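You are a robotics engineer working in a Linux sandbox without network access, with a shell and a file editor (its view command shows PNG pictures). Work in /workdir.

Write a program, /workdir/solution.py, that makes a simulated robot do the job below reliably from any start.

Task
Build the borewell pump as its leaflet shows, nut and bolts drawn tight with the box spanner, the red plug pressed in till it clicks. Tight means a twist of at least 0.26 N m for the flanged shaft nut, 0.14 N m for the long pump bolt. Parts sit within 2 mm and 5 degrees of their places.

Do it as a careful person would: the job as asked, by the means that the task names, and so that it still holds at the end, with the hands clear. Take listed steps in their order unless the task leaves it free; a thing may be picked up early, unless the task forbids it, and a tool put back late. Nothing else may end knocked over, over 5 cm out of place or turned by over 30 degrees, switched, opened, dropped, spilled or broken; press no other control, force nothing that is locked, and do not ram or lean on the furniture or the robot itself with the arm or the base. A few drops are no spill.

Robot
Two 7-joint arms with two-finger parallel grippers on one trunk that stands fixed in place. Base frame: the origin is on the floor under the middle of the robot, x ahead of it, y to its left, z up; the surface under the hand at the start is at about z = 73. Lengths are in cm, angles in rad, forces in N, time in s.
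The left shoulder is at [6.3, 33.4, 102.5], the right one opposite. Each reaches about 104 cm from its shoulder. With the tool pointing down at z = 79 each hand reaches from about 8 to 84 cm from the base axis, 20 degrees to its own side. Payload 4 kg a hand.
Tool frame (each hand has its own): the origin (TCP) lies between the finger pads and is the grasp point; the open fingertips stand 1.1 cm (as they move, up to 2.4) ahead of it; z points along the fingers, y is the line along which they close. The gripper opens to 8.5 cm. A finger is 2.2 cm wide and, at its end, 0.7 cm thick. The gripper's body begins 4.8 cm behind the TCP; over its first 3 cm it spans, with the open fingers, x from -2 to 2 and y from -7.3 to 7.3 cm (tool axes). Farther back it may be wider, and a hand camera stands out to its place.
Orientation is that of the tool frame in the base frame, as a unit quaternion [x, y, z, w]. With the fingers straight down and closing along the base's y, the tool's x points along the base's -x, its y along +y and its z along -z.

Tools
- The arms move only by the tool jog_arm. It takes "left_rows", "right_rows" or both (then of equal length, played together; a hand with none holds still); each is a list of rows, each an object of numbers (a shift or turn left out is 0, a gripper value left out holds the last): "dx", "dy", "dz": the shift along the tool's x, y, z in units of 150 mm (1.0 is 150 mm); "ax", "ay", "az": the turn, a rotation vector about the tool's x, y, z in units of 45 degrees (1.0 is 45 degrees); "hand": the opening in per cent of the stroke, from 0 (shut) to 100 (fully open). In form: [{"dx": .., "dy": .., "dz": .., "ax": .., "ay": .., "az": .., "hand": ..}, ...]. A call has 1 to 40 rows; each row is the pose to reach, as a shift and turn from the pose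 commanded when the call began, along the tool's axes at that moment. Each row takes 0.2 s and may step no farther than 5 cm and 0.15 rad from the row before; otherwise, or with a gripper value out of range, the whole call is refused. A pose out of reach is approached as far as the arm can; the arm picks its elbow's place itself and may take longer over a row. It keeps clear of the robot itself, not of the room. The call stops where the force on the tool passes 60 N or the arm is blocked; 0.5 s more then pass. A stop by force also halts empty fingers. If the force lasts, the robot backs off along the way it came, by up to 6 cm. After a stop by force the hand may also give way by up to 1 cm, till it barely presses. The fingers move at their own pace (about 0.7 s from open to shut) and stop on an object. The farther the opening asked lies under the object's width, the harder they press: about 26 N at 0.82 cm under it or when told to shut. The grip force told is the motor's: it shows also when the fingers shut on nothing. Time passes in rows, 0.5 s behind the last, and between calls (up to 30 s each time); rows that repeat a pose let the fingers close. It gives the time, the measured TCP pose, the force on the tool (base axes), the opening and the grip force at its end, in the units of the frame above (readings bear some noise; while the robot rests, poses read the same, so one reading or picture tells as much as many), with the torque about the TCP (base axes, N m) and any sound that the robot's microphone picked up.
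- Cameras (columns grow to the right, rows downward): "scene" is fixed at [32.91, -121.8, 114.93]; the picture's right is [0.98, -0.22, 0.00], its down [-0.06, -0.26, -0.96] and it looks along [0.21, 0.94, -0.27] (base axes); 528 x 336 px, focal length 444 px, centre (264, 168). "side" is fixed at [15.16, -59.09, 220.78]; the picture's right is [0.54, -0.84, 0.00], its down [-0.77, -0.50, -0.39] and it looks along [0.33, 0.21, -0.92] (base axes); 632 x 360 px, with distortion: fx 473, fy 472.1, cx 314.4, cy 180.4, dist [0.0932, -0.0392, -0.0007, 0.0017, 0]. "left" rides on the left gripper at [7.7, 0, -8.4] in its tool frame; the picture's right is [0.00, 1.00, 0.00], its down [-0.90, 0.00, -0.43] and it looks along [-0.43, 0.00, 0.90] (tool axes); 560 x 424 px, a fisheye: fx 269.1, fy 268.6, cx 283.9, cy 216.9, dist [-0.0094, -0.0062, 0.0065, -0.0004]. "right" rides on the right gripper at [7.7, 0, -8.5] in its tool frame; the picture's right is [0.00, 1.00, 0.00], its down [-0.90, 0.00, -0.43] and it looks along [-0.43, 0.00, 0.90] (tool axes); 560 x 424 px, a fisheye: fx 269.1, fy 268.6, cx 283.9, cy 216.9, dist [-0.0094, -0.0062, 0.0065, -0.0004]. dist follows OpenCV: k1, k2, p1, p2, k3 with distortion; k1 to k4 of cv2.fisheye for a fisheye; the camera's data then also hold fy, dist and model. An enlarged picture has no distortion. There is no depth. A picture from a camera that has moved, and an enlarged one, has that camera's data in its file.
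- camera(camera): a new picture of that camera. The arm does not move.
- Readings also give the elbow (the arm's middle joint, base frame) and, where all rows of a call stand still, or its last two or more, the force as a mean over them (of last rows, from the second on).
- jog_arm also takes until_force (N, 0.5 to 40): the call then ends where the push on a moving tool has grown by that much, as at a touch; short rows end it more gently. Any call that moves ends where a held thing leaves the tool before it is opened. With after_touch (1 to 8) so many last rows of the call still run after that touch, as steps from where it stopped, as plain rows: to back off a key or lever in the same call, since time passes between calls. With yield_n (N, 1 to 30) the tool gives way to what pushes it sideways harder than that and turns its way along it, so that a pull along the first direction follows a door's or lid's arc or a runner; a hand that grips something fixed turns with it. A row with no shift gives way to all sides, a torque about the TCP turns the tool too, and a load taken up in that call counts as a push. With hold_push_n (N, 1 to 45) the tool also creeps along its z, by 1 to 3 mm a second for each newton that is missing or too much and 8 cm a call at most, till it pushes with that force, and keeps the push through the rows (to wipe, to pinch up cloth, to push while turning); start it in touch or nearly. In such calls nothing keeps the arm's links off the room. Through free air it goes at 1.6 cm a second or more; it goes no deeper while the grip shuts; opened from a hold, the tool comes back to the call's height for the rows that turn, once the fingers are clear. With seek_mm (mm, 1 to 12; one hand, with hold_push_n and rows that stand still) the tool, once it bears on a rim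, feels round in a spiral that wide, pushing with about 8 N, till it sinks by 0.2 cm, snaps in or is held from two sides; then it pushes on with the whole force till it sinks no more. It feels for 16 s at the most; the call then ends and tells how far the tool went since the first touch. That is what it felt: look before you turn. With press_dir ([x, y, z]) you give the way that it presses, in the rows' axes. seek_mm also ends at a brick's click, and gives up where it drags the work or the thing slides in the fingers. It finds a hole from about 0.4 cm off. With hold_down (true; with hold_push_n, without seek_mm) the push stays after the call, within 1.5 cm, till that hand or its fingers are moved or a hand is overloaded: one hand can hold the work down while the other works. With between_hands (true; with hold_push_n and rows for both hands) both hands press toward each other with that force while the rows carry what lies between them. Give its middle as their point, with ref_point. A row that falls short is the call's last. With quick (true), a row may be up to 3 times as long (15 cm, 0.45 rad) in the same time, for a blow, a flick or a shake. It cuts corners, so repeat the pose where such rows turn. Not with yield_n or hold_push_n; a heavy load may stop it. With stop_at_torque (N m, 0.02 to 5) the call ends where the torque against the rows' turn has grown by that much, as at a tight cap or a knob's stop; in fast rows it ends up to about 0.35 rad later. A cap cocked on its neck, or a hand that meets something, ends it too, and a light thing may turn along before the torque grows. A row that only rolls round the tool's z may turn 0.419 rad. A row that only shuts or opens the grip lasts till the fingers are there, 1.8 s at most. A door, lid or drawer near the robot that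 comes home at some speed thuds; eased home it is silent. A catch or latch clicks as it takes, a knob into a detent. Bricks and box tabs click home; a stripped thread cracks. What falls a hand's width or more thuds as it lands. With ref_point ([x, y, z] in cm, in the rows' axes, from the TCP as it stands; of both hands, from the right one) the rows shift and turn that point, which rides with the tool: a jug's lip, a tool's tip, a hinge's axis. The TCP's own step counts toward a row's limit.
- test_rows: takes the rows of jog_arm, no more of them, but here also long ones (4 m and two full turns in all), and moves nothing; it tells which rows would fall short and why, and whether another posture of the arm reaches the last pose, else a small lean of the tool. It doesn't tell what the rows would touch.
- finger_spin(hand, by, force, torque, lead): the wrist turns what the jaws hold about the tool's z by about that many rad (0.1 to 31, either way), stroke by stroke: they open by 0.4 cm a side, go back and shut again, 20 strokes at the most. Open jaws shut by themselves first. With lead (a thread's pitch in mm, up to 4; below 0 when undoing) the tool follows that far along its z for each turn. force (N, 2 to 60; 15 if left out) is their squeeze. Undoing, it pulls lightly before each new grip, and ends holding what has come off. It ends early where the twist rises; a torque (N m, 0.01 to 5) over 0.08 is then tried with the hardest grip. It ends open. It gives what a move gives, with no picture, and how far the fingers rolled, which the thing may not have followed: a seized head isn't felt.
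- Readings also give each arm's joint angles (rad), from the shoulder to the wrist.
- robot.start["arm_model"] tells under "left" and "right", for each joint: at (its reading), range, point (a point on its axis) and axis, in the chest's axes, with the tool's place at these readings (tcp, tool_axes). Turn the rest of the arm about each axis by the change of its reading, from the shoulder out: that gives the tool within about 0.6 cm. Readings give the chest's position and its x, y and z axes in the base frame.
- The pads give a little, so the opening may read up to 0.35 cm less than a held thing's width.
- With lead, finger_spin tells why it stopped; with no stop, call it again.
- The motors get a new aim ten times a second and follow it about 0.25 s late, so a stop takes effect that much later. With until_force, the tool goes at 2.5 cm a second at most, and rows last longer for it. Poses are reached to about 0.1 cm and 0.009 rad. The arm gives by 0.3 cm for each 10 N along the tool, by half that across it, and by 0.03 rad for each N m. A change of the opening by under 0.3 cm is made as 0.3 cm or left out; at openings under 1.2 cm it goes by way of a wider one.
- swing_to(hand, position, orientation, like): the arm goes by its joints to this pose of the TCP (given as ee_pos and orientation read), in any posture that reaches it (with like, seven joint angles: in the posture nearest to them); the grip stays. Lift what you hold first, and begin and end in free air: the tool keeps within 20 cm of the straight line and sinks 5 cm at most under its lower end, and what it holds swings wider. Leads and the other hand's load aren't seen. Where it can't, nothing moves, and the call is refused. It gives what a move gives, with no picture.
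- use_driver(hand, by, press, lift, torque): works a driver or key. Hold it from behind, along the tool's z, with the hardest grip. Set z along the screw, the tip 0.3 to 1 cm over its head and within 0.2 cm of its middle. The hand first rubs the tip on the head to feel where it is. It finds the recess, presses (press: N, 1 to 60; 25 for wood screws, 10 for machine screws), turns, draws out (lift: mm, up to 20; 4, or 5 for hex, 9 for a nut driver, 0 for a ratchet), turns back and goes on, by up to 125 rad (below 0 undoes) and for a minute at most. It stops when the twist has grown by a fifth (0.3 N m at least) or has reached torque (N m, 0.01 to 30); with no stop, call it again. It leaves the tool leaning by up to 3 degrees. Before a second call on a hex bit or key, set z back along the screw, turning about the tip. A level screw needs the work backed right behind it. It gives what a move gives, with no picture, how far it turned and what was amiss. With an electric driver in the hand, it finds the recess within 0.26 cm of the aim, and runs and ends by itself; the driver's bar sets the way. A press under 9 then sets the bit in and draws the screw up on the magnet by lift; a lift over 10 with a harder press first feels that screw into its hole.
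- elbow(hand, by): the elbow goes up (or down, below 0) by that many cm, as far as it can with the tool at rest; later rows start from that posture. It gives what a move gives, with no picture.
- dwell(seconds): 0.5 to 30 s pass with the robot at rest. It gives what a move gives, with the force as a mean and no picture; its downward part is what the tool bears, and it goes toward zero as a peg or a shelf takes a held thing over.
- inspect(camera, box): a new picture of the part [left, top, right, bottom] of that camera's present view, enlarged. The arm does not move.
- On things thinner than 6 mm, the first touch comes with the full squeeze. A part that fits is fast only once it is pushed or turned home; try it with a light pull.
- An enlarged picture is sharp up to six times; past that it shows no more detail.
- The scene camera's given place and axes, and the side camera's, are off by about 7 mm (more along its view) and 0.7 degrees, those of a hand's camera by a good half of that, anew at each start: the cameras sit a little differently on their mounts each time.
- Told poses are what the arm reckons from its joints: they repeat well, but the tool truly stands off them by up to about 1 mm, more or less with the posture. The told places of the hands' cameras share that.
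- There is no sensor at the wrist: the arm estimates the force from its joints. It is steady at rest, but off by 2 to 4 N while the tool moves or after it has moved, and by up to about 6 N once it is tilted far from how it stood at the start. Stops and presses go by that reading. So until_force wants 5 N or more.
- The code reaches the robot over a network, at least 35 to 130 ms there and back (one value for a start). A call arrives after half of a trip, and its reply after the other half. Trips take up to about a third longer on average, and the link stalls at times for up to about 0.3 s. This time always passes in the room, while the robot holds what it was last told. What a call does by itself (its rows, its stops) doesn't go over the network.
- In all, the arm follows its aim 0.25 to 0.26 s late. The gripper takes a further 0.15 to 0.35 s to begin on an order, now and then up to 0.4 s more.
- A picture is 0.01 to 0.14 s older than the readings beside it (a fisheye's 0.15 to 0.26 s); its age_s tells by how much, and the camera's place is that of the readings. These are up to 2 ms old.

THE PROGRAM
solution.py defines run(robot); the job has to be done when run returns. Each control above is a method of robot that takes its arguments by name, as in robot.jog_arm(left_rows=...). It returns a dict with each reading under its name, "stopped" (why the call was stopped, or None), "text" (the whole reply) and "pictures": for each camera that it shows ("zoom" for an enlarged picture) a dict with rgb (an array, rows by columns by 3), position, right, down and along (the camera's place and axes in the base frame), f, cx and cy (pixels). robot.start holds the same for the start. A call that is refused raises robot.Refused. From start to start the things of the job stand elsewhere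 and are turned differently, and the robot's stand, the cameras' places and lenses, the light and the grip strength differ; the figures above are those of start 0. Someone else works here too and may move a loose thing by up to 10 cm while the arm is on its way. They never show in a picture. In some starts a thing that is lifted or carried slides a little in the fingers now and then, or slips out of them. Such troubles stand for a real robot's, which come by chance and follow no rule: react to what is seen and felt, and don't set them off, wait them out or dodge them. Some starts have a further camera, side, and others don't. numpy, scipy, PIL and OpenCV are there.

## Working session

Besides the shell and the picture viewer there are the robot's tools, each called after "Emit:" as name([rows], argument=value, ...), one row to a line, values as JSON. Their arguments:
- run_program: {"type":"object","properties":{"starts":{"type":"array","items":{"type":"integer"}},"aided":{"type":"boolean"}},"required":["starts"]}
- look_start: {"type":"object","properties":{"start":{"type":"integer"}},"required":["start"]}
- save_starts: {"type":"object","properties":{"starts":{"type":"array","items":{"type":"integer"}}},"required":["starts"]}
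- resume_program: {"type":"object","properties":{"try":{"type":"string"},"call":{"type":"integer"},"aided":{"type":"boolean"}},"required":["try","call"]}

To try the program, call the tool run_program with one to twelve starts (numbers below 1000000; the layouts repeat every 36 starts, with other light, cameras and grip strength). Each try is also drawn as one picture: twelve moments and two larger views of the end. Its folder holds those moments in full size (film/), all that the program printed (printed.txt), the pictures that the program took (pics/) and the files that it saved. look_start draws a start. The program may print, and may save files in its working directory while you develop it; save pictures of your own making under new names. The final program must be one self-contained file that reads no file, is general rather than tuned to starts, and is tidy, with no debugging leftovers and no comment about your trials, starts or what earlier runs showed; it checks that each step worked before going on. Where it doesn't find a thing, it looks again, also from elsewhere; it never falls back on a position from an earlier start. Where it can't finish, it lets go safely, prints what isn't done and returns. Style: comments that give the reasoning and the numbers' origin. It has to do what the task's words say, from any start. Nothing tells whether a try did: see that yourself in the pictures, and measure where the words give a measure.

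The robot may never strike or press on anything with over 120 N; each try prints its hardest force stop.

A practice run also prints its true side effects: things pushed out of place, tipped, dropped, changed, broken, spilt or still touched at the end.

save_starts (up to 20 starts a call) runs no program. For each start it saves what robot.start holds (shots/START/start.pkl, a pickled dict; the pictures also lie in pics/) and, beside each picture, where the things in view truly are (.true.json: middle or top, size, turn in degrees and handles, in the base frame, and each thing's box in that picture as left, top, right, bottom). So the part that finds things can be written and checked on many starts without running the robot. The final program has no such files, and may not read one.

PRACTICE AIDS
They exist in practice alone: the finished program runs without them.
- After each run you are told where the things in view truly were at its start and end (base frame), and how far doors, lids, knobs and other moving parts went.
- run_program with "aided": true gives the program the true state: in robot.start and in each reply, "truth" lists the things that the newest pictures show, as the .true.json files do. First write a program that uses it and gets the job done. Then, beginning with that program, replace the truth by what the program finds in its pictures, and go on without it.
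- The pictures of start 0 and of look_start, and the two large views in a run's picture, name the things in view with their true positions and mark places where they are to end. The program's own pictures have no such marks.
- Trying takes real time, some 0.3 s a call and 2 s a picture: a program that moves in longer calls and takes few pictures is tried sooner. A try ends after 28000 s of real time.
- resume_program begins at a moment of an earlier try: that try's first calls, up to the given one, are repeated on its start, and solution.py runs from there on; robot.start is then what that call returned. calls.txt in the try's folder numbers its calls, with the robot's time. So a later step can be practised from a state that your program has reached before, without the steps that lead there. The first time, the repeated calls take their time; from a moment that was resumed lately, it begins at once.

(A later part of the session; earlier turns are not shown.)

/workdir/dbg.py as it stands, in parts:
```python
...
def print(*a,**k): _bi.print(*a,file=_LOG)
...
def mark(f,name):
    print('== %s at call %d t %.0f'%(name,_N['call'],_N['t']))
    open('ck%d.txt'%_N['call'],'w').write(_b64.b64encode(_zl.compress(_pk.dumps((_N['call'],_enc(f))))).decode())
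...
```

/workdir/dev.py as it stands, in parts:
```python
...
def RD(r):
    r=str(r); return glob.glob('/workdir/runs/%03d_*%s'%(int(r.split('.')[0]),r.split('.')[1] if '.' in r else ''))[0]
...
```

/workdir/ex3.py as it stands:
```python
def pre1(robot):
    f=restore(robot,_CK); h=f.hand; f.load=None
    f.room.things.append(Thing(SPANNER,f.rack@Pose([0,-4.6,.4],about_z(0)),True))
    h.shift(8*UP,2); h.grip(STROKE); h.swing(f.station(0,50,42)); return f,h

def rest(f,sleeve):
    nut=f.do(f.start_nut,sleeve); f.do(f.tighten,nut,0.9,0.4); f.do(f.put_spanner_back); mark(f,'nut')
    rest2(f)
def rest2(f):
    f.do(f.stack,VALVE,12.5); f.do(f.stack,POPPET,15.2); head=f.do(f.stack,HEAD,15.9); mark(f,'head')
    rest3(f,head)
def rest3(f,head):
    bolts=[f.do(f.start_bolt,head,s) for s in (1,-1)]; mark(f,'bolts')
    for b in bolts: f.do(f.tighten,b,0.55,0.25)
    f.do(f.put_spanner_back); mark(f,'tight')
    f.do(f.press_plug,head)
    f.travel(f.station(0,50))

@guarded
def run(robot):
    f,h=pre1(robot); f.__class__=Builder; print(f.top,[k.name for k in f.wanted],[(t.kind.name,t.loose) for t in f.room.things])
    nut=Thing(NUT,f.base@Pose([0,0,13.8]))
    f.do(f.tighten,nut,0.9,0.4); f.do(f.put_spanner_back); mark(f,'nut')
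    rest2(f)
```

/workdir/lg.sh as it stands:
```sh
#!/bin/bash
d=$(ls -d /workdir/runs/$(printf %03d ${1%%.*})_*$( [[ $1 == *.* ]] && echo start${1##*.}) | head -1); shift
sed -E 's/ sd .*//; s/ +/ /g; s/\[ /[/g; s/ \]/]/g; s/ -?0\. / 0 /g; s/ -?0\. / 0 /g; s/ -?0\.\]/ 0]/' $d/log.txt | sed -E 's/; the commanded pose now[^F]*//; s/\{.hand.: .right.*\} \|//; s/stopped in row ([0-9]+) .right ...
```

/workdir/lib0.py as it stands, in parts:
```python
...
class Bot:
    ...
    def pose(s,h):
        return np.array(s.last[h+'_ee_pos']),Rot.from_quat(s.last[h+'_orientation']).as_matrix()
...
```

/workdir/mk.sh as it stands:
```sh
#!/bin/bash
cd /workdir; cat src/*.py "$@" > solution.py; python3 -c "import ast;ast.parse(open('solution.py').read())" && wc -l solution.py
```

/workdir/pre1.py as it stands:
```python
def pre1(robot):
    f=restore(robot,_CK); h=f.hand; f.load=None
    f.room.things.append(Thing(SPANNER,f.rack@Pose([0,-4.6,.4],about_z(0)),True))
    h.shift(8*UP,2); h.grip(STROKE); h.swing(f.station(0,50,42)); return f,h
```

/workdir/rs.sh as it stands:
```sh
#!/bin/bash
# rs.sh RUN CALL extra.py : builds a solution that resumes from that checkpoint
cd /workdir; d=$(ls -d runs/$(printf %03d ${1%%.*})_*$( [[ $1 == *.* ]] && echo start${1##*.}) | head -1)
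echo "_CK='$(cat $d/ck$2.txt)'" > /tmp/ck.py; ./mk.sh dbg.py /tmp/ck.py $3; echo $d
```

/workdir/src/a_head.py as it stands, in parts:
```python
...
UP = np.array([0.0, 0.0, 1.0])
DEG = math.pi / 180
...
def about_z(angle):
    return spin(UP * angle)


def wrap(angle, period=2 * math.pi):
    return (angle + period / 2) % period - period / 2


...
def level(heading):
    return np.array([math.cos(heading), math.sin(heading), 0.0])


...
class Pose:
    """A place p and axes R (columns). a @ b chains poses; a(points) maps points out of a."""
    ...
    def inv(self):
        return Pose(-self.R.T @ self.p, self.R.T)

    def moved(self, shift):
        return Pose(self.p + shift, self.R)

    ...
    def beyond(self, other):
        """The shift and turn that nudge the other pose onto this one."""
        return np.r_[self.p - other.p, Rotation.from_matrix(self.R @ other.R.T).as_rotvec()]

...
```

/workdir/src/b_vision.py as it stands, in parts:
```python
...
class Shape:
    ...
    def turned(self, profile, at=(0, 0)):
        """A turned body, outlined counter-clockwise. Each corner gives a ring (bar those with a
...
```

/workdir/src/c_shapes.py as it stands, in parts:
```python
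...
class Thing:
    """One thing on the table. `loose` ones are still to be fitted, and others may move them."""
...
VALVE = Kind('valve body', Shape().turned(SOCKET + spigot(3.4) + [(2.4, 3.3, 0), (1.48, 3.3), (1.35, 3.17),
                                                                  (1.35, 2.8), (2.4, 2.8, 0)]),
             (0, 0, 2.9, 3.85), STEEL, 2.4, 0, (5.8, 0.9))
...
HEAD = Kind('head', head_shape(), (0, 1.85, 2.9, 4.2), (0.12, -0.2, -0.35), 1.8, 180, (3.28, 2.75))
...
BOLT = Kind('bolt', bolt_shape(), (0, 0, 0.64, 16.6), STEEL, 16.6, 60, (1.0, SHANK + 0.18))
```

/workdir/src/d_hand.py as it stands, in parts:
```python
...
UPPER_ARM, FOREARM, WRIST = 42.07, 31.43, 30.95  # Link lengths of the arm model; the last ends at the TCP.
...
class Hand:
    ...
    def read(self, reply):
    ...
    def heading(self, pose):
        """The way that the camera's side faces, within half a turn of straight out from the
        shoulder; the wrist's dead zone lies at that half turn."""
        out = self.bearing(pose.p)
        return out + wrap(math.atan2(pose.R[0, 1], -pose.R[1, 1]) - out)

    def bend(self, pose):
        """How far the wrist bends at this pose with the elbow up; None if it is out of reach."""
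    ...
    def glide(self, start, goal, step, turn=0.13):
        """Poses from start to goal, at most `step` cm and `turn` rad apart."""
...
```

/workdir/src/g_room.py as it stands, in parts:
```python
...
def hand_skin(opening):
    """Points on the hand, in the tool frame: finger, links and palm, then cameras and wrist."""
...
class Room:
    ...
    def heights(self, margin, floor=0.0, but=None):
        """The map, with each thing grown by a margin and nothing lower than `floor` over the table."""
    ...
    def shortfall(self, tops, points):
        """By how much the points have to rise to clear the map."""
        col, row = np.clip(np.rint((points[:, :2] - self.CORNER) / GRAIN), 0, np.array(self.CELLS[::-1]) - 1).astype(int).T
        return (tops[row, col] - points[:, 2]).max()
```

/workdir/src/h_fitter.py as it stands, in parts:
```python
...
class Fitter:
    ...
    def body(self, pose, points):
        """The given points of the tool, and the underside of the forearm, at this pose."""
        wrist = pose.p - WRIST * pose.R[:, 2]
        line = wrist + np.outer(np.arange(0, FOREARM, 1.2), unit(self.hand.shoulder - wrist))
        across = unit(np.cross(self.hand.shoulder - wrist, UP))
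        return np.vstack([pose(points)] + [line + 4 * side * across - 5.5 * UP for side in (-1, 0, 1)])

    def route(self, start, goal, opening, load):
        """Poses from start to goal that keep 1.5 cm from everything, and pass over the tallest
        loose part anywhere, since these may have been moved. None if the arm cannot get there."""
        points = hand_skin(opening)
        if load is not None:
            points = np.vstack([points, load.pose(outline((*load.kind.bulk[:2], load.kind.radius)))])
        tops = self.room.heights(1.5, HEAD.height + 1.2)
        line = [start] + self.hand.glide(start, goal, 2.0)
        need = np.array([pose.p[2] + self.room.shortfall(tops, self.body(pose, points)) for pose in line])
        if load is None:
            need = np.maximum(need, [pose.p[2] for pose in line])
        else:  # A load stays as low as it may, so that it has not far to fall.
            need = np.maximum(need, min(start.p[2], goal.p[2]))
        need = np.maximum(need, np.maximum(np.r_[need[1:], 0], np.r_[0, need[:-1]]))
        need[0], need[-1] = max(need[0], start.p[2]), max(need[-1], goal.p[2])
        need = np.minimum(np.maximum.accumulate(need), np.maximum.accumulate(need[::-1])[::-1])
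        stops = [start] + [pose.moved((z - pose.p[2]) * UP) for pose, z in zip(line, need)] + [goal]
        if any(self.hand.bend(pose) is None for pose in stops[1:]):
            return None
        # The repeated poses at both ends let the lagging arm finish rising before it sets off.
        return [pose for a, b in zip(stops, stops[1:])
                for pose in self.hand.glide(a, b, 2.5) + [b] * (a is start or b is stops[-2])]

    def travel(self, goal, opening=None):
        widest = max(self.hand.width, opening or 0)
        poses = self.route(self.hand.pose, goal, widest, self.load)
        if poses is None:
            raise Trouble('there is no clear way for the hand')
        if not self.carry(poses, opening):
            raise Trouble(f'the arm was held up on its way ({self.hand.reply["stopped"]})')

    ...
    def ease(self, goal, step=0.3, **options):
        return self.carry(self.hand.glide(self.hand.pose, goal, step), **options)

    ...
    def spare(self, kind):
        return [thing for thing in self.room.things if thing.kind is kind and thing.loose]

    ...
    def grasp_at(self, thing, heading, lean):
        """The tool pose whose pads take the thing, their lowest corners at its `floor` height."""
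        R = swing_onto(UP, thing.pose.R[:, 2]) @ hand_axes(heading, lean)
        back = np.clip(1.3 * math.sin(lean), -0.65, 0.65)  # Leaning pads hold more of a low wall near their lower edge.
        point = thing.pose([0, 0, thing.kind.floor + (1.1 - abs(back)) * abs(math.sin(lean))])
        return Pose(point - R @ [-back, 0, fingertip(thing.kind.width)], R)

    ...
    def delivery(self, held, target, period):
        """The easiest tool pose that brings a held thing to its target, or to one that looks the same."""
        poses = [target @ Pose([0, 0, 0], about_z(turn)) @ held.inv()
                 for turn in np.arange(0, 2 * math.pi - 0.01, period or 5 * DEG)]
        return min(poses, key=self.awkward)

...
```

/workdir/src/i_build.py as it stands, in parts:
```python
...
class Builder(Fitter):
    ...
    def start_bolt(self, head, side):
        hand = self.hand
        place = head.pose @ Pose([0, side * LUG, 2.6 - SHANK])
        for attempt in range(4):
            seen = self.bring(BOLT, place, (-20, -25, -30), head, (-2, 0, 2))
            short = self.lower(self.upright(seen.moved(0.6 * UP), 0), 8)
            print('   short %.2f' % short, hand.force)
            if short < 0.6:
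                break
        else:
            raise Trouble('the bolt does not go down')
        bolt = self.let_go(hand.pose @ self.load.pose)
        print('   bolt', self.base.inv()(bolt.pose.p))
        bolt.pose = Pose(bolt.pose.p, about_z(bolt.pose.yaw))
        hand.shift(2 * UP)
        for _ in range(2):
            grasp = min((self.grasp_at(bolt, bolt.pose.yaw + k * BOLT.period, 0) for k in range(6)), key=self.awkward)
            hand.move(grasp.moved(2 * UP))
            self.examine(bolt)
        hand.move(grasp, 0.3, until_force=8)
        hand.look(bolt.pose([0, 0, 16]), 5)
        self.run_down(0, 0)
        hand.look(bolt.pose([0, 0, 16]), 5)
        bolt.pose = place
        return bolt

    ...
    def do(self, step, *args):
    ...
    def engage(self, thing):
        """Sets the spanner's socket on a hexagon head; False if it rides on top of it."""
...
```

Emit:
resume_program(try="037_start7", call=320)

```text
start 7: the program ran to its end; ended at 872 s after 1 calls; force stops 1, the hardest at 70 N; side effects: none; picture: runs/038_start7/film.png
truly, at the start (base frame, cm): fibre thrust washer middle [63.7, -3.8, 74.7], turned -90.0 degrees; black stage impeller middle [64.7, 12.1, 74.0], turned 105.0 degrees; cream diffuser bowl middle [60.8, -40.7, 74.2], turned -102.0 degrees; black stage impeller middle [66.9, -17.1, 74.0], turned 158.0 degrees; cream diffuser bowl middle [70.9, -27.1, 74.2], turned 176.0 degrees; black stage impeller middle [51.8, -38.5, 74.0], turned 42.0 degrees; cream diffuser bowl middle [69.4, -40.6, 74.2], turned -176.0 degrees; black stage impeller middle [41.2, -29.0, 74.0], turned -38.0 degrees; cream diffuser bowl middle [51.0, -62.2, 74.2], turned 0.0 degrees; bronze shaft sleeve middle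 [46.5, -4.6, 73.6], turned 11.0 degrees; grey valve body middle [73.4, -61.7, 74.9], turned -15.0 degrees; blue valve poppet middle [41.8, 3.2, 74.3], turned 63.0 degrees; brass discharge head middle [49.5, -49.7, 75.1], turned -76.0 degrees; flanged shaft nut middle [63.6, -8.4, 74.7], turned -95.0 degrees; long pump bolt middle [71.8, 4.5, 81.7], turned -90.0 degrees; long pump bolt middle [72.2, 0.4, 81.7], turned -90.0 degrees
truly, at the end (base frame, cm): black stage impeller middle [57.5, -24.9, 84.6], turned 147.0 degrees; cream diffuser bowl middle [57.5, -24.9, 80.8], turned -99.0 degrees; cream diffuser bowl middle [57.5, -24.8, 84.8], turned 110.0 degrees; cream diffuser bowl middle [57.5, -24.9, 82.8], turned 138.0 degrees; cream diffuser bowl middle [57.5, -25.0, 78.8], turned 57.0 degrees; bronze shaft sleeve middle [57.5, -24.9, 86.2], turned -18.0 degrees; grey valve body middle [73.4, -61.7, 74.9], turned -15.0 degrees; blue valve poppet middle [41.8, 3.2, 74.3], turned 63.0 degrees; brass discharge head middle [49.5, -49.7, 75.1], turned -76.0 degrees; flanged shaft nut middle [57.5, -25.0, 87.3], turned 29.0 degrees; long pump bolt middle [71.8, 4.5, 81.7], turned -90.0 degrees; long pump bolt middle [72.2, 0.4, 81.7], turned -90.0 degrees; red dust plug middle [36.7, -45.8, 73.9], turned 15.0 degrees; borewell pump leaflet middle [88.0, -21.9, 86.3], turned -89.0 degrees; yellow box spanner middle [69.1, -14.4, 73.9], turned 44.0 degrees
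EXC Trouble('the bolt cannot be reached')
```

```bash
cd /workdir && W=200 ./lg.sh 38 . 200 | grep -v File
```

```text
resumed, off by [10.453 -1.058 -0.619 -0.956 0.591 -0.436]
Traceback (most recent call last):
<run_path>.Trouble: the bolt cannot be reached
```

```bash
cd /workdir && sed -i "s/^    f.do(f.tighten,nut,0.9,0.4); f.do(f.put_spanner_back); mark(f,'nut')$/    #&/" ex3.py && tail -8 ex3.py && ./rs.sh 19 243 ex3.py
```

```text
    f.travel(f.station(0,50))

@guarded
def run(robot):
    f,h=pre1(robot); f.__class__=Builder; print(f.top,[k.name for k in f.wanted],[(t.kind.name,t.loose) for t in f.room.things])
    nut=Thing(NUT,f.base@Pose([0,0,13.8]))
    #    f.do(f.tighten,nut,0.9,0.4); f.do(f.put_spanner_back); mark(f,'nut')
    rest2(f)
1471 solution.py
runs/019_start7
```

Emit:
resume_program(try="019_start7", call=243)

```text
start 7: the program ran to its end; ended at 1055 s after 77 calls; force stops 0; side effects: none; picture: runs/039_start7/film.png
truly, at the start (base frame, cm): fibre thrust washer middle [63.7, -3.8, 74.7], turned -90.0 degrees; black stage impeller middle [64.7, 12.1, 74.0], turned 105.0 degrees; cream diffuser bowl middle [60.8, -40.7, 74.2], turned -102.0 degrees; black stage impeller middle [66.9, -17.1, 74.0], turned 158.0 degrees; cream diffuser bowl middle [70.9, -27.1, 74.2], turned 176.0 degrees; black stage impeller middle [51.8, -38.5, 74.0], turned 42.0 degrees; cream diffuser bowl middle [69.4, -40.6, 74.2], turned -176.0 degrees; black stage impeller middle [41.2, -29.0, 74.0], turned -38.0 degrees; cream diffuser bowl middle [51.0, -62.2, 74.2], turned 0.0 degrees; bronze shaft sleeve middle [46.5, -4.6, 73.6], turned 11.0 degrees; grey valve body middle [73.4, -61.7, 74.9], turned -15.0 degrees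; blue valve poppet middle [41.8, 3.2, 74.3], turned 63.0 degrees; brass discharge head middle [49.5, -49.7, 75.1], turned -76.0 degrees; flanged shaft nut middle [63.6, -8.4, 74.7], turned -95.0 degrees; long pump bolt middle [71.8, 4.5, 81.7], turned -90.0 degrees; long pump bolt middle [72.2, 0.4, 81.7], turned -90.0 degrees
truly, at the end (base frame, cm): cream diffuser bowl middle [57.6, -25.0, 80.8], turned -87.0 degrees; cream diffuser bowl middle [57.6, -25.0, 84.8], turned -179.0 degrees; cream diffuser bowl middle [57.5, -25.0, 82.8], turned -162.0 degrees; cream diffuser bowl middle [57.6, -25.0, 78.8], turned 41.0 degrees; bronze shaft sleeve middle [57.5, -25.0, 86.2], turned -17.0 degrees; grey valve body middle [57.6, -25.0, 87.5], turned 16.0 degrees; blue valve poppet middle [57.6, -25.0, 89.6], turned 28.0 degrees; brass discharge head middle [57.6, -24.9, 91.2], turned -89.0 degrees; flanged shaft nut middle [57.5, -25.0, 87.3], turned 29.0 degrees; long pump bolt middle [71.8, 4.5, 81.7], turned -90.0 degrees; long pump bolt middle [57.5, -21.0, 84.2], turned 144.0 degrees; red dust plug middle [36.7, -45.8, 73.9], turned 15.0 degrees; yellow box spanner middle [72.0, -6.1, 78.2], turned 0.0 degrees; borewell pump leaflet middle [88.0, -21.9, 86.3], turned -89.0 degrees
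EXC Trouble('the bolt cannot be reached')
```

```bash
cd /workdir && W=200 ./lg.sh 39 . 200 | grep -v File | sed -n '/== head/,$p'
```

```text
== head at call 292 t 827
 #295 examine BOLT 0.64 d [-0.1 -0.03 -0.01 -1.25 1.42 -0.13]
 #301 measure_load BOLT 0.70 d [0.08 0.02 0.04 0 -0.33 -1.1]
 #301 measure_load BOLT 0.70 d [-0.01 0.01 0.02 -0.04 -0.06 -0.32]
 #301 sight HEAD 0.63 d [0.12 0.03 -0.02 0 0 -0.06]
 short 0.31 [-4.3 -2. 2.]
 bolt [0.121 4.029 3.28]
 #309 examine BOLT 0.59 d [-0.07 0.19 0.1 0.91 -0.2 1.62]
 #312 examine BOLT 0.61 d [0.03 0.14 0.08 0.32 -0.05 -0.1]
 #316 t945 finger_spin  fingers rolled: 17.104 strokes: 6 F [-3.2, -1.2, -1.2] T [0.14, -0.57, 0.14] w 1.73
 z [57.44 -20.99 94.55] -3.014
 #317 t1015 finger_spin  fingers rolled: 15.708 strokes: 6 F [-2.3, -2.0, -3.2] T [0.34, -0.45, 0.13] w 1.6
 z [57.4 -20.99 94.36] -3.009
 #318 t1054 finger_spin  fingers rolled: 5.742 strokes: 4 stopped: the twist at the wrist rose to the torque asked for F [-1.3, 0.7, -1.7] T [-0.17, -0.29, 0.02] w 1.6
 z [57.49 -20.97 94.29] -2.19
Traceback (most recent call last):
<run_path>.Trouble: the bolt cannot be reached
```

```bash
cd /workdir && cat >> dev.py <<'E'
def CK(r,n):
    import base64,zlib
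    K={k:v for k,v in globals().items() if isinstance(v,Kind)}
    def dec(x):
        if isinstance(x,list): return [dec(v) for v in x]
        if x[0]=='K': return K[x[1]]
        if x[0]=='V': return x[1]
        c=globals()['Builder' if x[1]=='Fitter' else x[1]]; o=c.__new__(c); o.__dict__.update({k:dec(v) for k,v in x[2].items()}); return o
    return dec(pickle.loads(zlib.decompress(base64.b64decode(open(RD(r)+'/ck%d.txt'%n).read())))[1])
E
cat > /tmp/a.py <<'E'
exec(open('dev.py').read())
f=CK(39,292); h=f.hand
b1,b2=f.spare(BOLT); f.room.things.remove(b1); print(b2.pose.p,h.shoulder)
bearing=h.bearing(b2.pose.p); target=f.base@Pose([0,-4,20.9])
points=np.vstack([hand_skin(2.6),hand_skin(1)]); maps=[f.room.heights(m,-0.6,b2) for m in (0.15,0.5,1,2)]
for lean in (-20,-25,-30,-35,-40):
    for hd in np.arange(0,6.2,BOLT.period):
        g=f.grasp_at(b2,hd,lean*DEG); d=lambda p:round(np.linalg.norm(p.p-WRIST*p.R[:,2]-h.shoulder),1)
        if d(g)>75: continue
        load=Thing(BOLT,g.inv()@b2.pose); ab=f.delivery(load.pose,target,BOLT.period)
        print(lean,round(wrap(hd-bearing)/DEG),d(g),d(g.moved(6*UP)),h.bend(g),[round(f.room.shortfall(t,f.body(g,points)),1) for t in maps],f.route(g,ab,2.6,load) is not None,d(ab),round((h.heading(ab)-h.bearing(ab.p))/DEG),f.route(h.pose,g.moved(6*UP),8.5,None) is not None)
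E
python3 -c "exec(open('/tmp/a.py').read())"
```

```text
[71.972  4.73  73.428] [  6.263 -33.488 102.49 ]
-20 150 69.3 71.1 1.1669255700332213 [-11.8, -11.5, -11.0, -10.0] False 61.8 115 True
-20 -150 69.3 71.1 1.163743989888928 [-11.8, -11.5, -11.0, -10.0] False 61.8 115 True
-25 150 67.0 68.8 1.00346420236319 [-11.8, -11.5, -11.0, -10.0] False 60.8 114 True
-25 -150 66.9 68.8 0.9996555739760431 [-11.8, -11.5, -11.0, -9.5] False 60.8 114 True
-30 150 64.7 66.5 0.8629661736910437 [-11.8, -11.5, -11.0, -10.0] True 59.7 114 True
-30 -150 64.6 66.4 0.8583541569054451 [-11.8, -11.5, -10.6, -9.0] False 59.7 114 True
-35 150 62.4 64.1 0.7435389441570354 [-11.8, -11.5, -11.0, -10.0] True 58.6 114 True
-35 -150 62.4 64.1 0.7379897951668754 [-11.8, -10.7, -10.2, -7.9] False 58.6 114 True
-40 150 60.3 61.9 0.6518657372816776 [-11.8, -11.5, -11.0, -10.0] True 57.5 114 True
-40 -150 60.2 61.8 0.6453836127350052 [-11.8, -10.5, -9.3, -6.8] False 57.5 114 True
```

```bash
cd /workdir && python3 - <<'E'
p='src/h_fitter.py'; s=open(p).read()
a=s.index("        line = [start] + self.hand.glide(start, goal, 2.0)"); b=s.index("    def travel")
s=s[:a]+'''        for bow in (0, 6, 12, 20):  # Where the straight way is out of reach, it bows in toward the shoulder.
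            corners = [start, *(end.moved(-bow * level(self.hand.bearing(end.p))) for end in (start, goal) if bow), goal]
            line = [start] + [pose for a, b in zip(corners, corners[1:]) for pose in self.hand.glide(a, b, 2.0)]
            need = np.array([pose.p[2] + self.room.shortfall(tops, self.body(pose, points)) for pose in line])
            # A load stays as low as it may, so that it has not far to fall.
            need = np.maximum(need, [pose.p[2] for pose in line] if load is None else min(start.p[2], goal.p[2]))
            need = np.maximum(need, np.maximum(np.r_[need[1:], 0], np.r_[0, need[:-1]]))
            need[0], need[-1] = max(need[0], start.p[2]), max(need[-1], goal.p[2])
            need = np.minimum(np.maximum.accumulate(need), np.maximum.accumulate(need[::-1])[::-1])
            stops = [start] + [pose.moved((z - pose.p[2]) * UP) for pose, z in zip(line, need)] + [goal]
            if all(self.hand.bend(pose) is not None for pose in stops[1:]):
                # The repeated poses at both ends let the lagging arm finish rising before it sets off.
                return [pose for a, b in zip(stops, stops[1:])
                        for pose in self.hand.glide(a, b, 2.5) + [b] * (a is start or b is stops[-2])]
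        return None

'''+s[b:]
open(p,'w').write(s)
p='src/i_build.py'; s=open(p).read(); s=s.replace("(-20, -25, -30), head","(-20, -25, -30, -35, -40), head"); open(p,'w').write(s)
E
python3 -c "exec(open('/tmp/a.py').read())" | cut -c1-12,40-; ./rs.sh 19 243 ex3.py
```

```text
[71.972  4.7 102.49 ]
-20 150 69.311.8, -11.5, -11.0, -10.0] False 61.8 115 True
-20 -150 69.11.8, -11.5, -11.0, -10.0] False 61.8 115 True
-25 150 67.0.8, -11.5, -11.0, -10.0] False 60.8 114 True
-25 -150 66.-11.8, -11.5, -11.0, -9.5] False 60.8 114 True
-30 150 64.711.8, -11.5, -11.0, -10.0] True 59.7 114 True
-30 -150 64.-11.8, -11.5, -10.6, -9.0] False 59.7 114 True
-35 150 62.411.8, -11.5, -11.0, -10.0] True 58.6 114 True
-35 -150 62.-11.8, -10.7, -10.2, -7.9] False 58.6 114 True
-40 150 60.311.8, -11.5, -11.0, -10.0] True 57.5 114 True
-40 -150 60.-11.8, -10.5, -9.3, -6.8] False 57.5 114 True
1471 solution.py
runs/019_start7
```

Emit:
resume_program(try="019_start7", call=243)

```text
start 7: the program ran to its end; ended at 1475 s after 188 calls; force stops 0; side effects: none; picture: runs/040_start7/film.png
truly, at the start (base frame, cm): fibre thrust washer middle [63.7, -3.8, 74.7], turned -90.0 degrees; black stage impeller middle [64.7, 12.1, 74.0], turned 105.0 degrees; cream diffuser bowl middle [60.8, -40.7, 74.2], turned -102.0 degrees; black stage impeller middle [66.9, -17.1, 74.0], turned 158.0 degrees; cream diffuser bowl middle [70.9, -27.1, 74.2], turned 176.0 degrees; black stage impeller middle [51.8, -38.5, 74.0], turned 42.0 degrees; cream diffuser bowl middle [69.4, -40.6, 74.2], turned -176.0 degrees; black stage impeller middle [41.2, -29.0, 74.0], turned -38.0 degrees; cream diffuser bowl middle [51.0, -62.2, 74.2], turned 0.0 degrees; bronze shaft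 sleeve middle [46.5, -4.6, 73.6], turned 11.0 degrees; grey valve body middle [73.4, -61.7, 74.9], turned -15.0 degrees; blue valve poppet middle [41.8, 3.2, 74.3], turned 63.0 degrees; brass discharge head middle [49.5, -49.7, 75.1], turned -76.0 degrees; flanged shaft nut middle [63.6, -8.4, 74.7], turned -95.0 degrees; long pump bolt middle [71.8, 4.5, 81.7], turned -90.0 degrees; long pump bolt middle [72.2, 0.4, 81.7], turned -90.0 degrees
truly, at the end (base frame, cm): cream diffuser bowl middle [57.6, -25.0, 80.8], turned -87.0 degrees; cream diffuser bowl middle [57.5, -25.0, 84.8], turned -179.0 degrees; cream diffuser bowl middle [57.5, -25.0, 82.8], turned -162.0 degrees; cream diffuser bowl middle [57.5, -25.0, 78.8], turned 41.0 degrees; bronze shaft sleeve middle [57.5, -25.0, 86.2], turned -17.0 degrees; grey valve body middle [57.5, -24.9, 87.5], turned 16.0 degrees; blue valve poppet middle [57.5, -24.9, 89.6], turned 28.0 degrees; brass discharge head middle [57.5, -25.0, 91.1], turned -90.0 degrees; flanged shaft nut middle [57.5, -25.0, 87.3], turned 29.0 degrees; long pump bolt middle [57.5, -29.0, 84.2], turned 174.0 degrees; long pump bolt middle [57.5, -21.0, 84.2], turned 132.0 degrees; red dust plug middle [57.5, -25.0, 93.5], turned 45.0 degrees; yellow box spanner middle [72.1, -6.1, 78.2], turned 0.0 degrees; borewell pump leaflet middle [88.0, -21.9, 86.3], turned -89.0 degrees
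EXC Trouble('the arm was held up on its way (None)')
```

```bash
cd /workdir && W=200 ./lg.sh 40 . 200 | grep -v File | sed -n '/== head/,$p'
```

```text
== head at call 292 t 829
 #295 examine BOLT 0.65 d [-0.1 -0.03 -0.02 -1.25 1.41 -0.12]
 #301 measure_load BOLT 0.70 d [0. -0.03 0.03 -0.1 0 -0.7]
 #301 measure_load BOLT 0.70 d [-0. 0 0.01 -0.03 -0.02 -0.2]
 #301 sight HEAD 0.65 d [-0.01 0.11 -0.02 0 0 0.02]
 short 0.31 [-2.2 -0.6 2.9]
 bolt [-0.01 4.108 3.277]
 #309 examine BOLT 0.61 d [0.06 0.14 0.11 0.99 -0.18 0.44]
 #312 examine BOLT 0.59 d [0.03 0.11 0.09 0.16 -0.06 -0.3]
 #316 t948 finger_spin  fingers rolled: 17.104 strokes: 6 F [-1.6, -0.6, -1.5] T [0.1, -0.26, 0.01] w 1.6
 z [57.45 -20.99 94.52] -3.025
 #317 t1018 finger_spin  fingers rolled: 15.708 strokes: 6 F [-0.7, -1.4, -1.7] T [0.03, -0.37, 0.04] w 1.6
 z [57.48 -20.99 94.28] -3.012
 #318 t1058 finger_spin  fingers rolled: 5.323 strokes: 4 stopped: the twist at the wrist rose to the torque asked for F [-1.0, -0.2, -0.6] T [-0.06, -0.05, 0.18] w 1.6
 z [57.44 -21.01 94.15] -1.449
 #324 examine BOLT 0.67 d [-0.07 -0.01 -0.06 1.3 -1.23 0.23]
 #330 measure_load BOLT 0.77 d [0.04 -0.19 -0.07 -0.54 -0.05 -0.13]
 #330 measure_load BOLT 0.77 d [0. 0 -0.01 0.04 0.03 -0.18]
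 #330 sight HEAD 0.63 d [-0.02 0.04 0.02 0 0 0.29]
 short 0.17 [-4.9 -1.2 1.]
 bolt [0.004 -3.955 3.322]
 #338 examine BOLT 0.45 d [0.08 -0.04 0.06 0.07 -0.25 -0.43]
 #341 examine BOLT 0.45 d [-0.07 0.04 0.05 -0.05 0.2 0.35]
 #345 t1179 finger_spin  fingers rolled: 17.104 strokes: 6 F [-2.0, -0.5, -2.1] T [-0.05, -0.41, 0.12] w 1.6
 z [57.49 -28.97 94.5] -3.002
 #346 t1249 finger_spin  fingers rolled: 15.708 strokes: 6 F [-0.5, -2.0, -2.2] T [0.13, -0.23, -0.03] w 1.6
 z [57.54 -28.98 94.21] -3.007
 #347 t1290 finger_spin  fingers rolled: 3.979 strokes: 4 stopped: the twist at the wrist rose to the torque asked for F [-1.6, -1.5, -3.0] T [0.21, -0.29, 0.09] w 1.6
 z [57.47 -28.95 94.23] -0.23
== bolts at call 349 t 1291
 #352 examine SPANNER 0.60 d [-0.04 -0.02 -0.01 0 0 -0.18]
 #358 measure_load SPANNER 0.78 d [-0.08 0.02 0.02 -0.31 -0.27 0.12]
 #358 measure_load SPANNER 0.78 d [-0. 0 0.01 -0.11 -0.1 0.02]
 #358 sight BOLT 0.55 d [0.01 -0.01 0.01 0 0 -17.6]
 #361 measure_load SPANNER 0.76 d [-0.01 0.01 0.01 0.05 -0.03 -0.07]
 #361 measure_load SPANNER 0.76 d [0.01 -0.01 -0.03 0.09 0.01 -0.02]
 #361 sight BOLT 0.54 d [0.01 -0.01 0.01 0 0 0.64]
 sunk 0.60
 #366 t1330 jog_arm {'stop_at_torque': 0.55} | STOP r10 the torque grew by the amount asked; the commanded pose is now the measured one F [-3.8, -0.2, -2.5] T [-0.09, -0.44, 0.39] w 1.6
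 reached 34.1 twist 0.45 True
 #368 t1333 jog_arm {'stop_at_torque': 0.55} | STOP r6 the torque grew by the amount asked; the commanded pose is now the measured one F [-0.3, -0.7, -3.1] T [0.02, -0.15, 0.06] w 1.6
 reached 37.0 twist -0.22 True
 #370 t1338 jog_arm {'stop_at_torque': 0.55} | STOP r11 the torque grew by the amount asked; the commanded pose is now the measured one F [-2.4, -1.2, -4.2] T [-0.1, -0.05, 0.41] w 1.65
 reached 63.3 twist 0.17 True
 #372 t1341 jog_arm {'stop_at_torque': 0.55} | STOP r6 the torque grew by the amount asked; the commanded pose is now the measured one F [-5.2, 0.3, -2.9] T [-0.05, -0.87, 0.32] w 1.65
 reached 66.6 twist 0.06 True
 #374 t1344 jog_arm {'stop_at_torque': 0.55} | STOP r6 the torque grew by the amount asked; the commanded pose is now the measured one F [-4.8, -1.0, -2.8] T [0.19, -0.42, 0.62] w 1.68
 reached 72.0 twist 0.35 True
 #379 measure_load SPANNER 0.80 d [-0.17 -0.07 0.04 -0.42 1.29 0.03]
 #379 measure_load SPANNER 0.80 d [-0. 0 0 0 -0.03 0.01]
 #379 sight BOLT 0.59 d [0.02 -0.02 0.02 0 0 -9.8]
 #382 measure_load SPANNER 0.78 d [0.01 0 -0.02 0.15 -0.01 0]
 #382 measure_load SPANNER 0.77 d [0. 0 0 0.03 0.01 -0.01]
 #382 sight BOLT 0.59 d [0.02 -0.03 0.02 0 0 0.7]
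 sunk 0.81
 #387 t1370 jog_arm {'stop_at_torque': 0.55} | STOP r17 the torque grew by the amount asked; the commanded pose is now the measured one F [-3.0, -0.3, -0.8] T [-0.14, -0.53, 0.13] w 1.6
 reached 64.4 twist 0.02 True
 #389 t1374 jog_arm {'stop_at_torque': 0.55} | STOP r10 the torque grew by the amount asked; the commanded pose is now the measured one F [-4.0, -2.5, -2.9] T [0.3, -0.47, 0.15] w 1.6
 reached 87.1 twist 0.13 True
 #391 t1377 jog_arm {'stop_at_torque': 0.55} | STOP r6 the torque grew by the amount asked; the commanded pose is now the measured one F [-2.2, -1.1, -2.3] T [0.16, -0.33, -0.01] w 1.6
 reached 89.3 twist -0.11 True
 #393 t1380 jog_arm {'stop_at_torque': 0.55} | STOP r5 the torque grew by the amount asked; the commanded pose is now the measured one F [-2.5, -0.9, -1.7] T [0.13, -0.29, 0.11] w 1.6
 reached 93.2 twist 0.01 True
 #395 t1383 jog_arm {'stop_at_torque': 0.55} | STOP r4 the torque grew by the amount asked; the commanded pose is now the measured one F [-3.2, -1.0, -1.3] T [-0.02, -0.58, 0.41] w 1.65
 reached 96.1 twist 0.42 True
 #400 measure_load SPANNER 0.79 d [0.02 0.07 0.02 0.44 -0.15 -0.16]
 #400 measure_load SPANNER 0.79 d [-0. 0 0 -0.02 -0.03 0]
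 #400 sight HOLE 0.89 d [-0.03 -0.05 0.02 0 0 0]
 tilted in [-1.4 -0.4 -3.6]
== tight at call 405 t 1404
 #408 examine PLUG 0.81 d [0.05 -0.02 -0.01 0 0 0]
 #414 measure_load PLUG 0.78 d [-0.03 -0.04 0.05 0.6 -0.32 0]
 #414 measure_load PLUG 0.78 d [0. 0 0 0.03 0 0]
 #414 sight HEAD 0.79 d [-0.05 -0.03 0 0 0 0]
 short 0.17 [-2.9 -0.8 1.6]
 #420 check pump 0.53 d [-0.02 0.03 -0.02 0 0 0]
 #420 check PLUG 0.68 d [0.04 0.01 0.15 0.25 0.05 0]
 #423 t1451 jog_arm {'until_force': 10} | heard: snap STOP r15 force F [-2.5, -2.9, 0.4] T [0.29, -0.46, 0.04] w 0.0
 press 10 0.1649864797794578 [-2.5 -2.9 0.4]
 #425 t1457 jog_arm {'until_force': 20} | STOP r21 force F [-2.6, -1.9, -0.5] T [0.16, -0.19, 0.0] w 0.0
 press 20 0.1549864797794669 [-2.6 -1.9 -0.5]
 #427 t1464 jog_arm {'until_force': 30} | STOP r25 force F [-3.6, -0.2, 1.1] T [-0.04, -0.49, 0.22] w 0.0
 press 30 0.1649864797794578 [-3.6 -0.2 1.1]
 press 40 0.1649864797794578 [-7.3 -3.3 26.]
Traceback (most recent call last):
<run_path>.Trouble: the arm was held up on its way (None)
```

```bash
cd /workdir && cat > ex6.py <<'E'
def stair(f,b,limit,step=8):
    h=f.hand
    for k in range(4):
        if not f.engage(b): f.ease(h.pose.moved(1.2*UP)); continue
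        start,axis=h.pose,(h.pose@f.load.pose).p; done=False
        for turn in range(step,100,step):
            g=start.turned(about_z(-turn*DEG),axis)
            if not h.bend(g): break
            f.ease(g); t=h.reply['text']
            print('  turn',turn,'lag %.1f'%(h.measured.beyond(g)[5]/DEG),'T %.2f'%h.torque[2],'w',h.width,'grip',h.reply['right_grip_force'],[l for l in t.split('\n') if 'heard' in l])
            if h.torque[2]>limit or h.width>2.3 or 'crack' in t: done=True; break
        f.ease(start.turned(about_z(-(turn-(25 if done else 12))*DEG),axis)); print('  back T %.2f'%h.torque[2],h.width)
        f.ease(h.pose.moved(1.2*UP))
        if done: return
@guarded
def run(robot):
    f,h=pre1(robot); f.__class__=Builder
    f.do(f.stack,VALVE,12.5); head=f.do(f.stack,HEAD,15.9); mark(f,'head')
    bolts=[f.do(f.start_bolt,head,s) for s in (1,-1)]; mark(f,'bolts')
    f.do(f.take_spanner)
    print('B1'); stair(f,bolts[0],0.6); print('B2'); stair(f,bolts[1],0.6); print('B1'); stair(f,bolts[0],1.5)
E
./rs.sh 19 243 ex6.py
```

```text
1468 solution.py
runs/019_start7
```

Emit:
resume_program(try="019_start7", call=243)

```text
start 7: the program ran to its end; ended at 712 s after 0 calls; force stops 0; side effects: none; picture: runs/041_start7/film.png
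truly, at the start (base frame, cm): fibre thrust washer middle [63.7, -3.8, 74.7], turned -90.0 degrees; black stage impeller middle [64.7, 12.1, 74.0], turned 105.0 degrees; cream diffuser bowl middle [60.8, -40.7, 74.2], turned -102.0 degrees; black stage impeller middle [66.9, -17.1, 74.0], turned 158.0 degrees; cream diffuser bowl middle [70.9, -27.1, 74.2], turned 176.0 degrees; black stage impeller middle [51.8, -38.5, 74.0], turned 42.0 degrees; cream diffuser bowl middle [69.4, -40.6, 74.2], turned -176.0 degrees; black stage impeller middle [41.2, -29.0, 74.0], turned -38.0 degrees; cream diffuser bowl middle [51.0, -62.2, 74.2], turned 0.0 degrees; bronze shaft sleeve middle [46.5, -4.6, 73.6], turned 11.0 degrees; grey valve body middle [73.4, -61.7, 74.9], turned -15.0 degrees; blue valve poppet middle [41.8, 3.2, 74.3], turned 63.0 degrees; brass discharge head middle [49.5, -49.7, 75.1], turned -76.0 degrees; flanged shaft nut middle [63.6, -8.4, 74.7], turned -95.0 degrees; long pump bolt middle [71.8, 4.5, 81.7], turned -90.0 degrees; long pump bolt middle [72.2, 0.4, 81.7], turned -90.0 degrees
truly, at the end (base frame, cm): black stage impeller middle [57.5, -25.0, 84.6], turned 147.0 degrees; cream diffuser bowl middle [57.6, -25.0, 80.8], turned -87.0 degrees; cream diffuser bowl middle [57.6, -24.9, 84.8], turned -179.0 degrees; cream diffuser bowl middle [57.5, -25.0, 82.8], turned -162.0 degrees; cream diffuser bowl middle [57.6, -25.0, 78.8], turned 41.0 degrees; bronze shaft sleeve middle [57.5, -25.0, 86.2], turned -17.0 degrees; grey valve body middle [73.4, -61.7, 74.9], turned -15.0 degrees; blue valve poppet middle [41.8, 3.2, 74.3], turned 63.0 degrees; brass discharge head middle [49.5, -49.7, 75.1], turned -76.0 degrees; flanged shaft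 nut middle [57.5, -25.0, 87.3], turned 29.0 degrees; long pump bolt middle [71.8, 4.5, 81.7], turned -90.0 degrees; long pump bolt middle [72.2, 0.4, 81.7], turned -90.0 degrees; red dust plug middle [36.7, -45.8, 73.9], turned 15.0 degrees; yellow box spanner middle [72.0, -6.1, 78.2], turned 0.0 degrees; borewell pump leaflet middle [88.0, -21.9, 86.3], turned -89.0 degrees
EXC NameError("name 'pre1' is not defined")
```

```bash
cd /workdir && W=150 ./lg.sh 41 . 200 | grep -v 'File\|measure_load\|examine' | sed -n '/== head/,$p'
```

```text
(no output)
```

```bash
cd /workdir && cat pre1.py ex6.py > /tmp/e.py && ./rs.sh 19 243 /tmp/e.py
```

```text
1472 solution.py
runs/019_start7
```

Emit:
resume_program(try="019_start7", call=243)

```text
start 7: the program ran to its end; ended at 1308 s after 121 calls; force stops 0; side effects: bw spanner is still touched; picture: runs/042_start7/film.png
truly, at the start (base frame, cm): fibre thrust washer middle [63.7, -3.8, 74.7], turned -90.0 degrees; black stage impeller middle [64.7, 12.1, 74.0], turned 105.0 degrees; cream diffuser bowl middle [60.8, -40.7, 74.2], turned -102.0 degrees; black stage impeller middle [66.9, -17.1, 74.0], turned 158.0 degrees; cream diffuser bowl middle [70.9, -27.1, 74.2], turned 176.0 degrees; black stage impeller middle [51.8, -38.5, 74.0], turned 42.0 degrees; cream diffuser bowl middle [69.4, -40.6, 74.2], turned -176.0 degrees; black stage impeller middle [41.2, -29.0, 74.0], turned -38.0 degrees; cream diffuser bowl middle [51.0, -62.2, 74.2], turned 0.0 degrees; bronze shaft sleeve middle [46.5, -4.6, 73.6], turned 11.0 degrees; grey valve body middle [73.4, -61.7, 74.9], turned -15.0 degrees; blue valve poppet middle [41.8, 3.2, 74.3], turned 63.0 degrees; brass discharge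 head middle [49.5, -49.7, 75.1], turned -76.0 degrees; flanged shaft nut middle [63.6, -8.4, 74.7], turned -95.0 degrees; long pump bolt middle [71.8, 4.5, 81.7], turned -90.0 degrees; long pump bolt middle [72.2, 0.4, 81.7], turned -90.0 degrees
truly, at the end (base frame, cm): cream diffuser bowl middle [57.5, -25.0, 80.8], turned -87.0 degrees; cream diffuser bowl middle [57.5, -25.0, 84.8], turned -179.0 degrees; cream diffuser bowl middle [57.5, -25.0, 82.8], turned -162.0 degrees; cream diffuser bowl middle [57.5, -25.0, 78.8], turned 41.0 degrees; bronze shaft sleeve middle [57.5, -25.0, 86.2], turned -17.0 degrees; grey valve body middle [57.5, -25.0, 87.5], turned 15.0 degrees; blue valve poppet middle [41.8, 3.2, 74.3], turned 63.0 degrees; brass discharge head middle [57.5, -25.0, 91.1], turned -90.0 degrees; flanged shaft nut middle [57.5, -25.0, 87.3], turned 29.0 degrees; long pump bolt middle [57.5, -29.0, 84.2], turned -68.0 degrees; long pump bolt middle [57.5, -21.0, 84.2], turned 145.0 degrees; red dust plug middle [36.7, -45.8, 73.9], turned 15.0 degrees; yellow box spanner middle [59.6, -30.2, 99.3], turned -30.0 degrees; borewell pump leaflet middle [88.0, -21.9, 86.3], turned -89.0 degrees
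EXC Trouble('the arm was held up on its way (None)')
```

```bash
cd /workdir && W=150 ./lg.sh 42 . 200 | grep -v 'File\|measure_load\|examine' | sed -n '/== head/,$p'
```

```text
== head at call 277 t 788
 #286 sight HEAD 0.65 d [0.16 -0.01 -0.01 0 0 -0.06]
 short 0.29 [-5.3 0.2 3.6]
 bolt [0.166 3.992 3.286]
 #301 t907 finger_spin  fingers rolled: 17.104 strokes: 6 F [-2.1, 0.4, -1.4] T [-0.2, -0.35, 0.21] w 1.6
 z [57.5 -20.98 94.55] -3.032
 #302 t977 finger_spin  fingers rolled: 15.708 strokes: 6 F [-2.5, -0.4, -1.3] T [0.03, -0.41, 0.25] w 1.6
 z [57.46 -20.97 94.32] -3.021
 #303 t1017 finger_spin  fingers rolled: 5.323 strokes: 4 stopped: the twist at the wrist rose to the torque asked for F [-1.1, -0.1, -3.3] T [-0.09, 
 z [57.48 -21. 94.27] -1.684
 #315 sight HEAD 0.60 d [0.08 0.05 0.04 0 0 1.56]
 #317 t1052 jog_arm {'until_force': 8} | STOP r11 force F [-0.6, 0.2, -2.1] T [-0.26, -0.36, 0.09] w 1.0
 short 15.46 [-0.6 0.2 -2.1]
 #320 sight HEAD 0.60 d [0.09 0.04 0.04 0 0 1.53]
 short 0.10 [-5.1 -0.4 -0.5]
 bolt [0.194 -3.957 3.338]
 #335 t1148 finger_spin  fingers rolled: 17.279 strokes: 6 F [-1.3, -1.5, -1.9] T [0.12, -0.21, 0.0] w 1.6
 z [57.51 -29.02 94.58] -3.06
 #336 t1219 finger_spin  fingers rolled: 15.533 strokes: 6 F [-2.5, -1.9, -2.3] T [0.12, -0.31, 0.11] w 1.6
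 z [57.41 -28.96 94.4] -2.988
 #337 t1256 finger_spin  fingers rolled: 3.386 strokes: 4 stopped: the twist at the wrist rose to the torque asked for F [-2.5, 0.3, -1.8] T [-0.04, -
 z [57.43 -28.98 94.39] -0.663
== bolts at call 339 t 1258
B1
 #348 sight BOLT 0.55 d [0.04 -0.04 0.01 0 0 23.31]
 #351 sight BOLT 0.54 d [0. 0 0.01 0 0 3.53]
 sunk 0.60
 turn 8 lag 0.3 T 0.20 w 1.6 grip 22.5 []
 turn 16 lag 0.5 T 0.41 w 1.6 grip 23.0 []
 turn 24 lag 0.6 T 0.39 w 1.65 grip 23.3 []
 turn 32 lag 0.6 T 0.48 w 1.65 grip 22.8 []
 turn 40 lag 1.1 T 0.39 w 1.65 grip 22.8 []
 turn 48 lag 1.2 T 0.74 w 1.65 grip 24.0 []
 back T -0.20 1.6
B2
Traceback (most recent call last):
<run_path>.Trouble: the arm was held up on its way (None)
```

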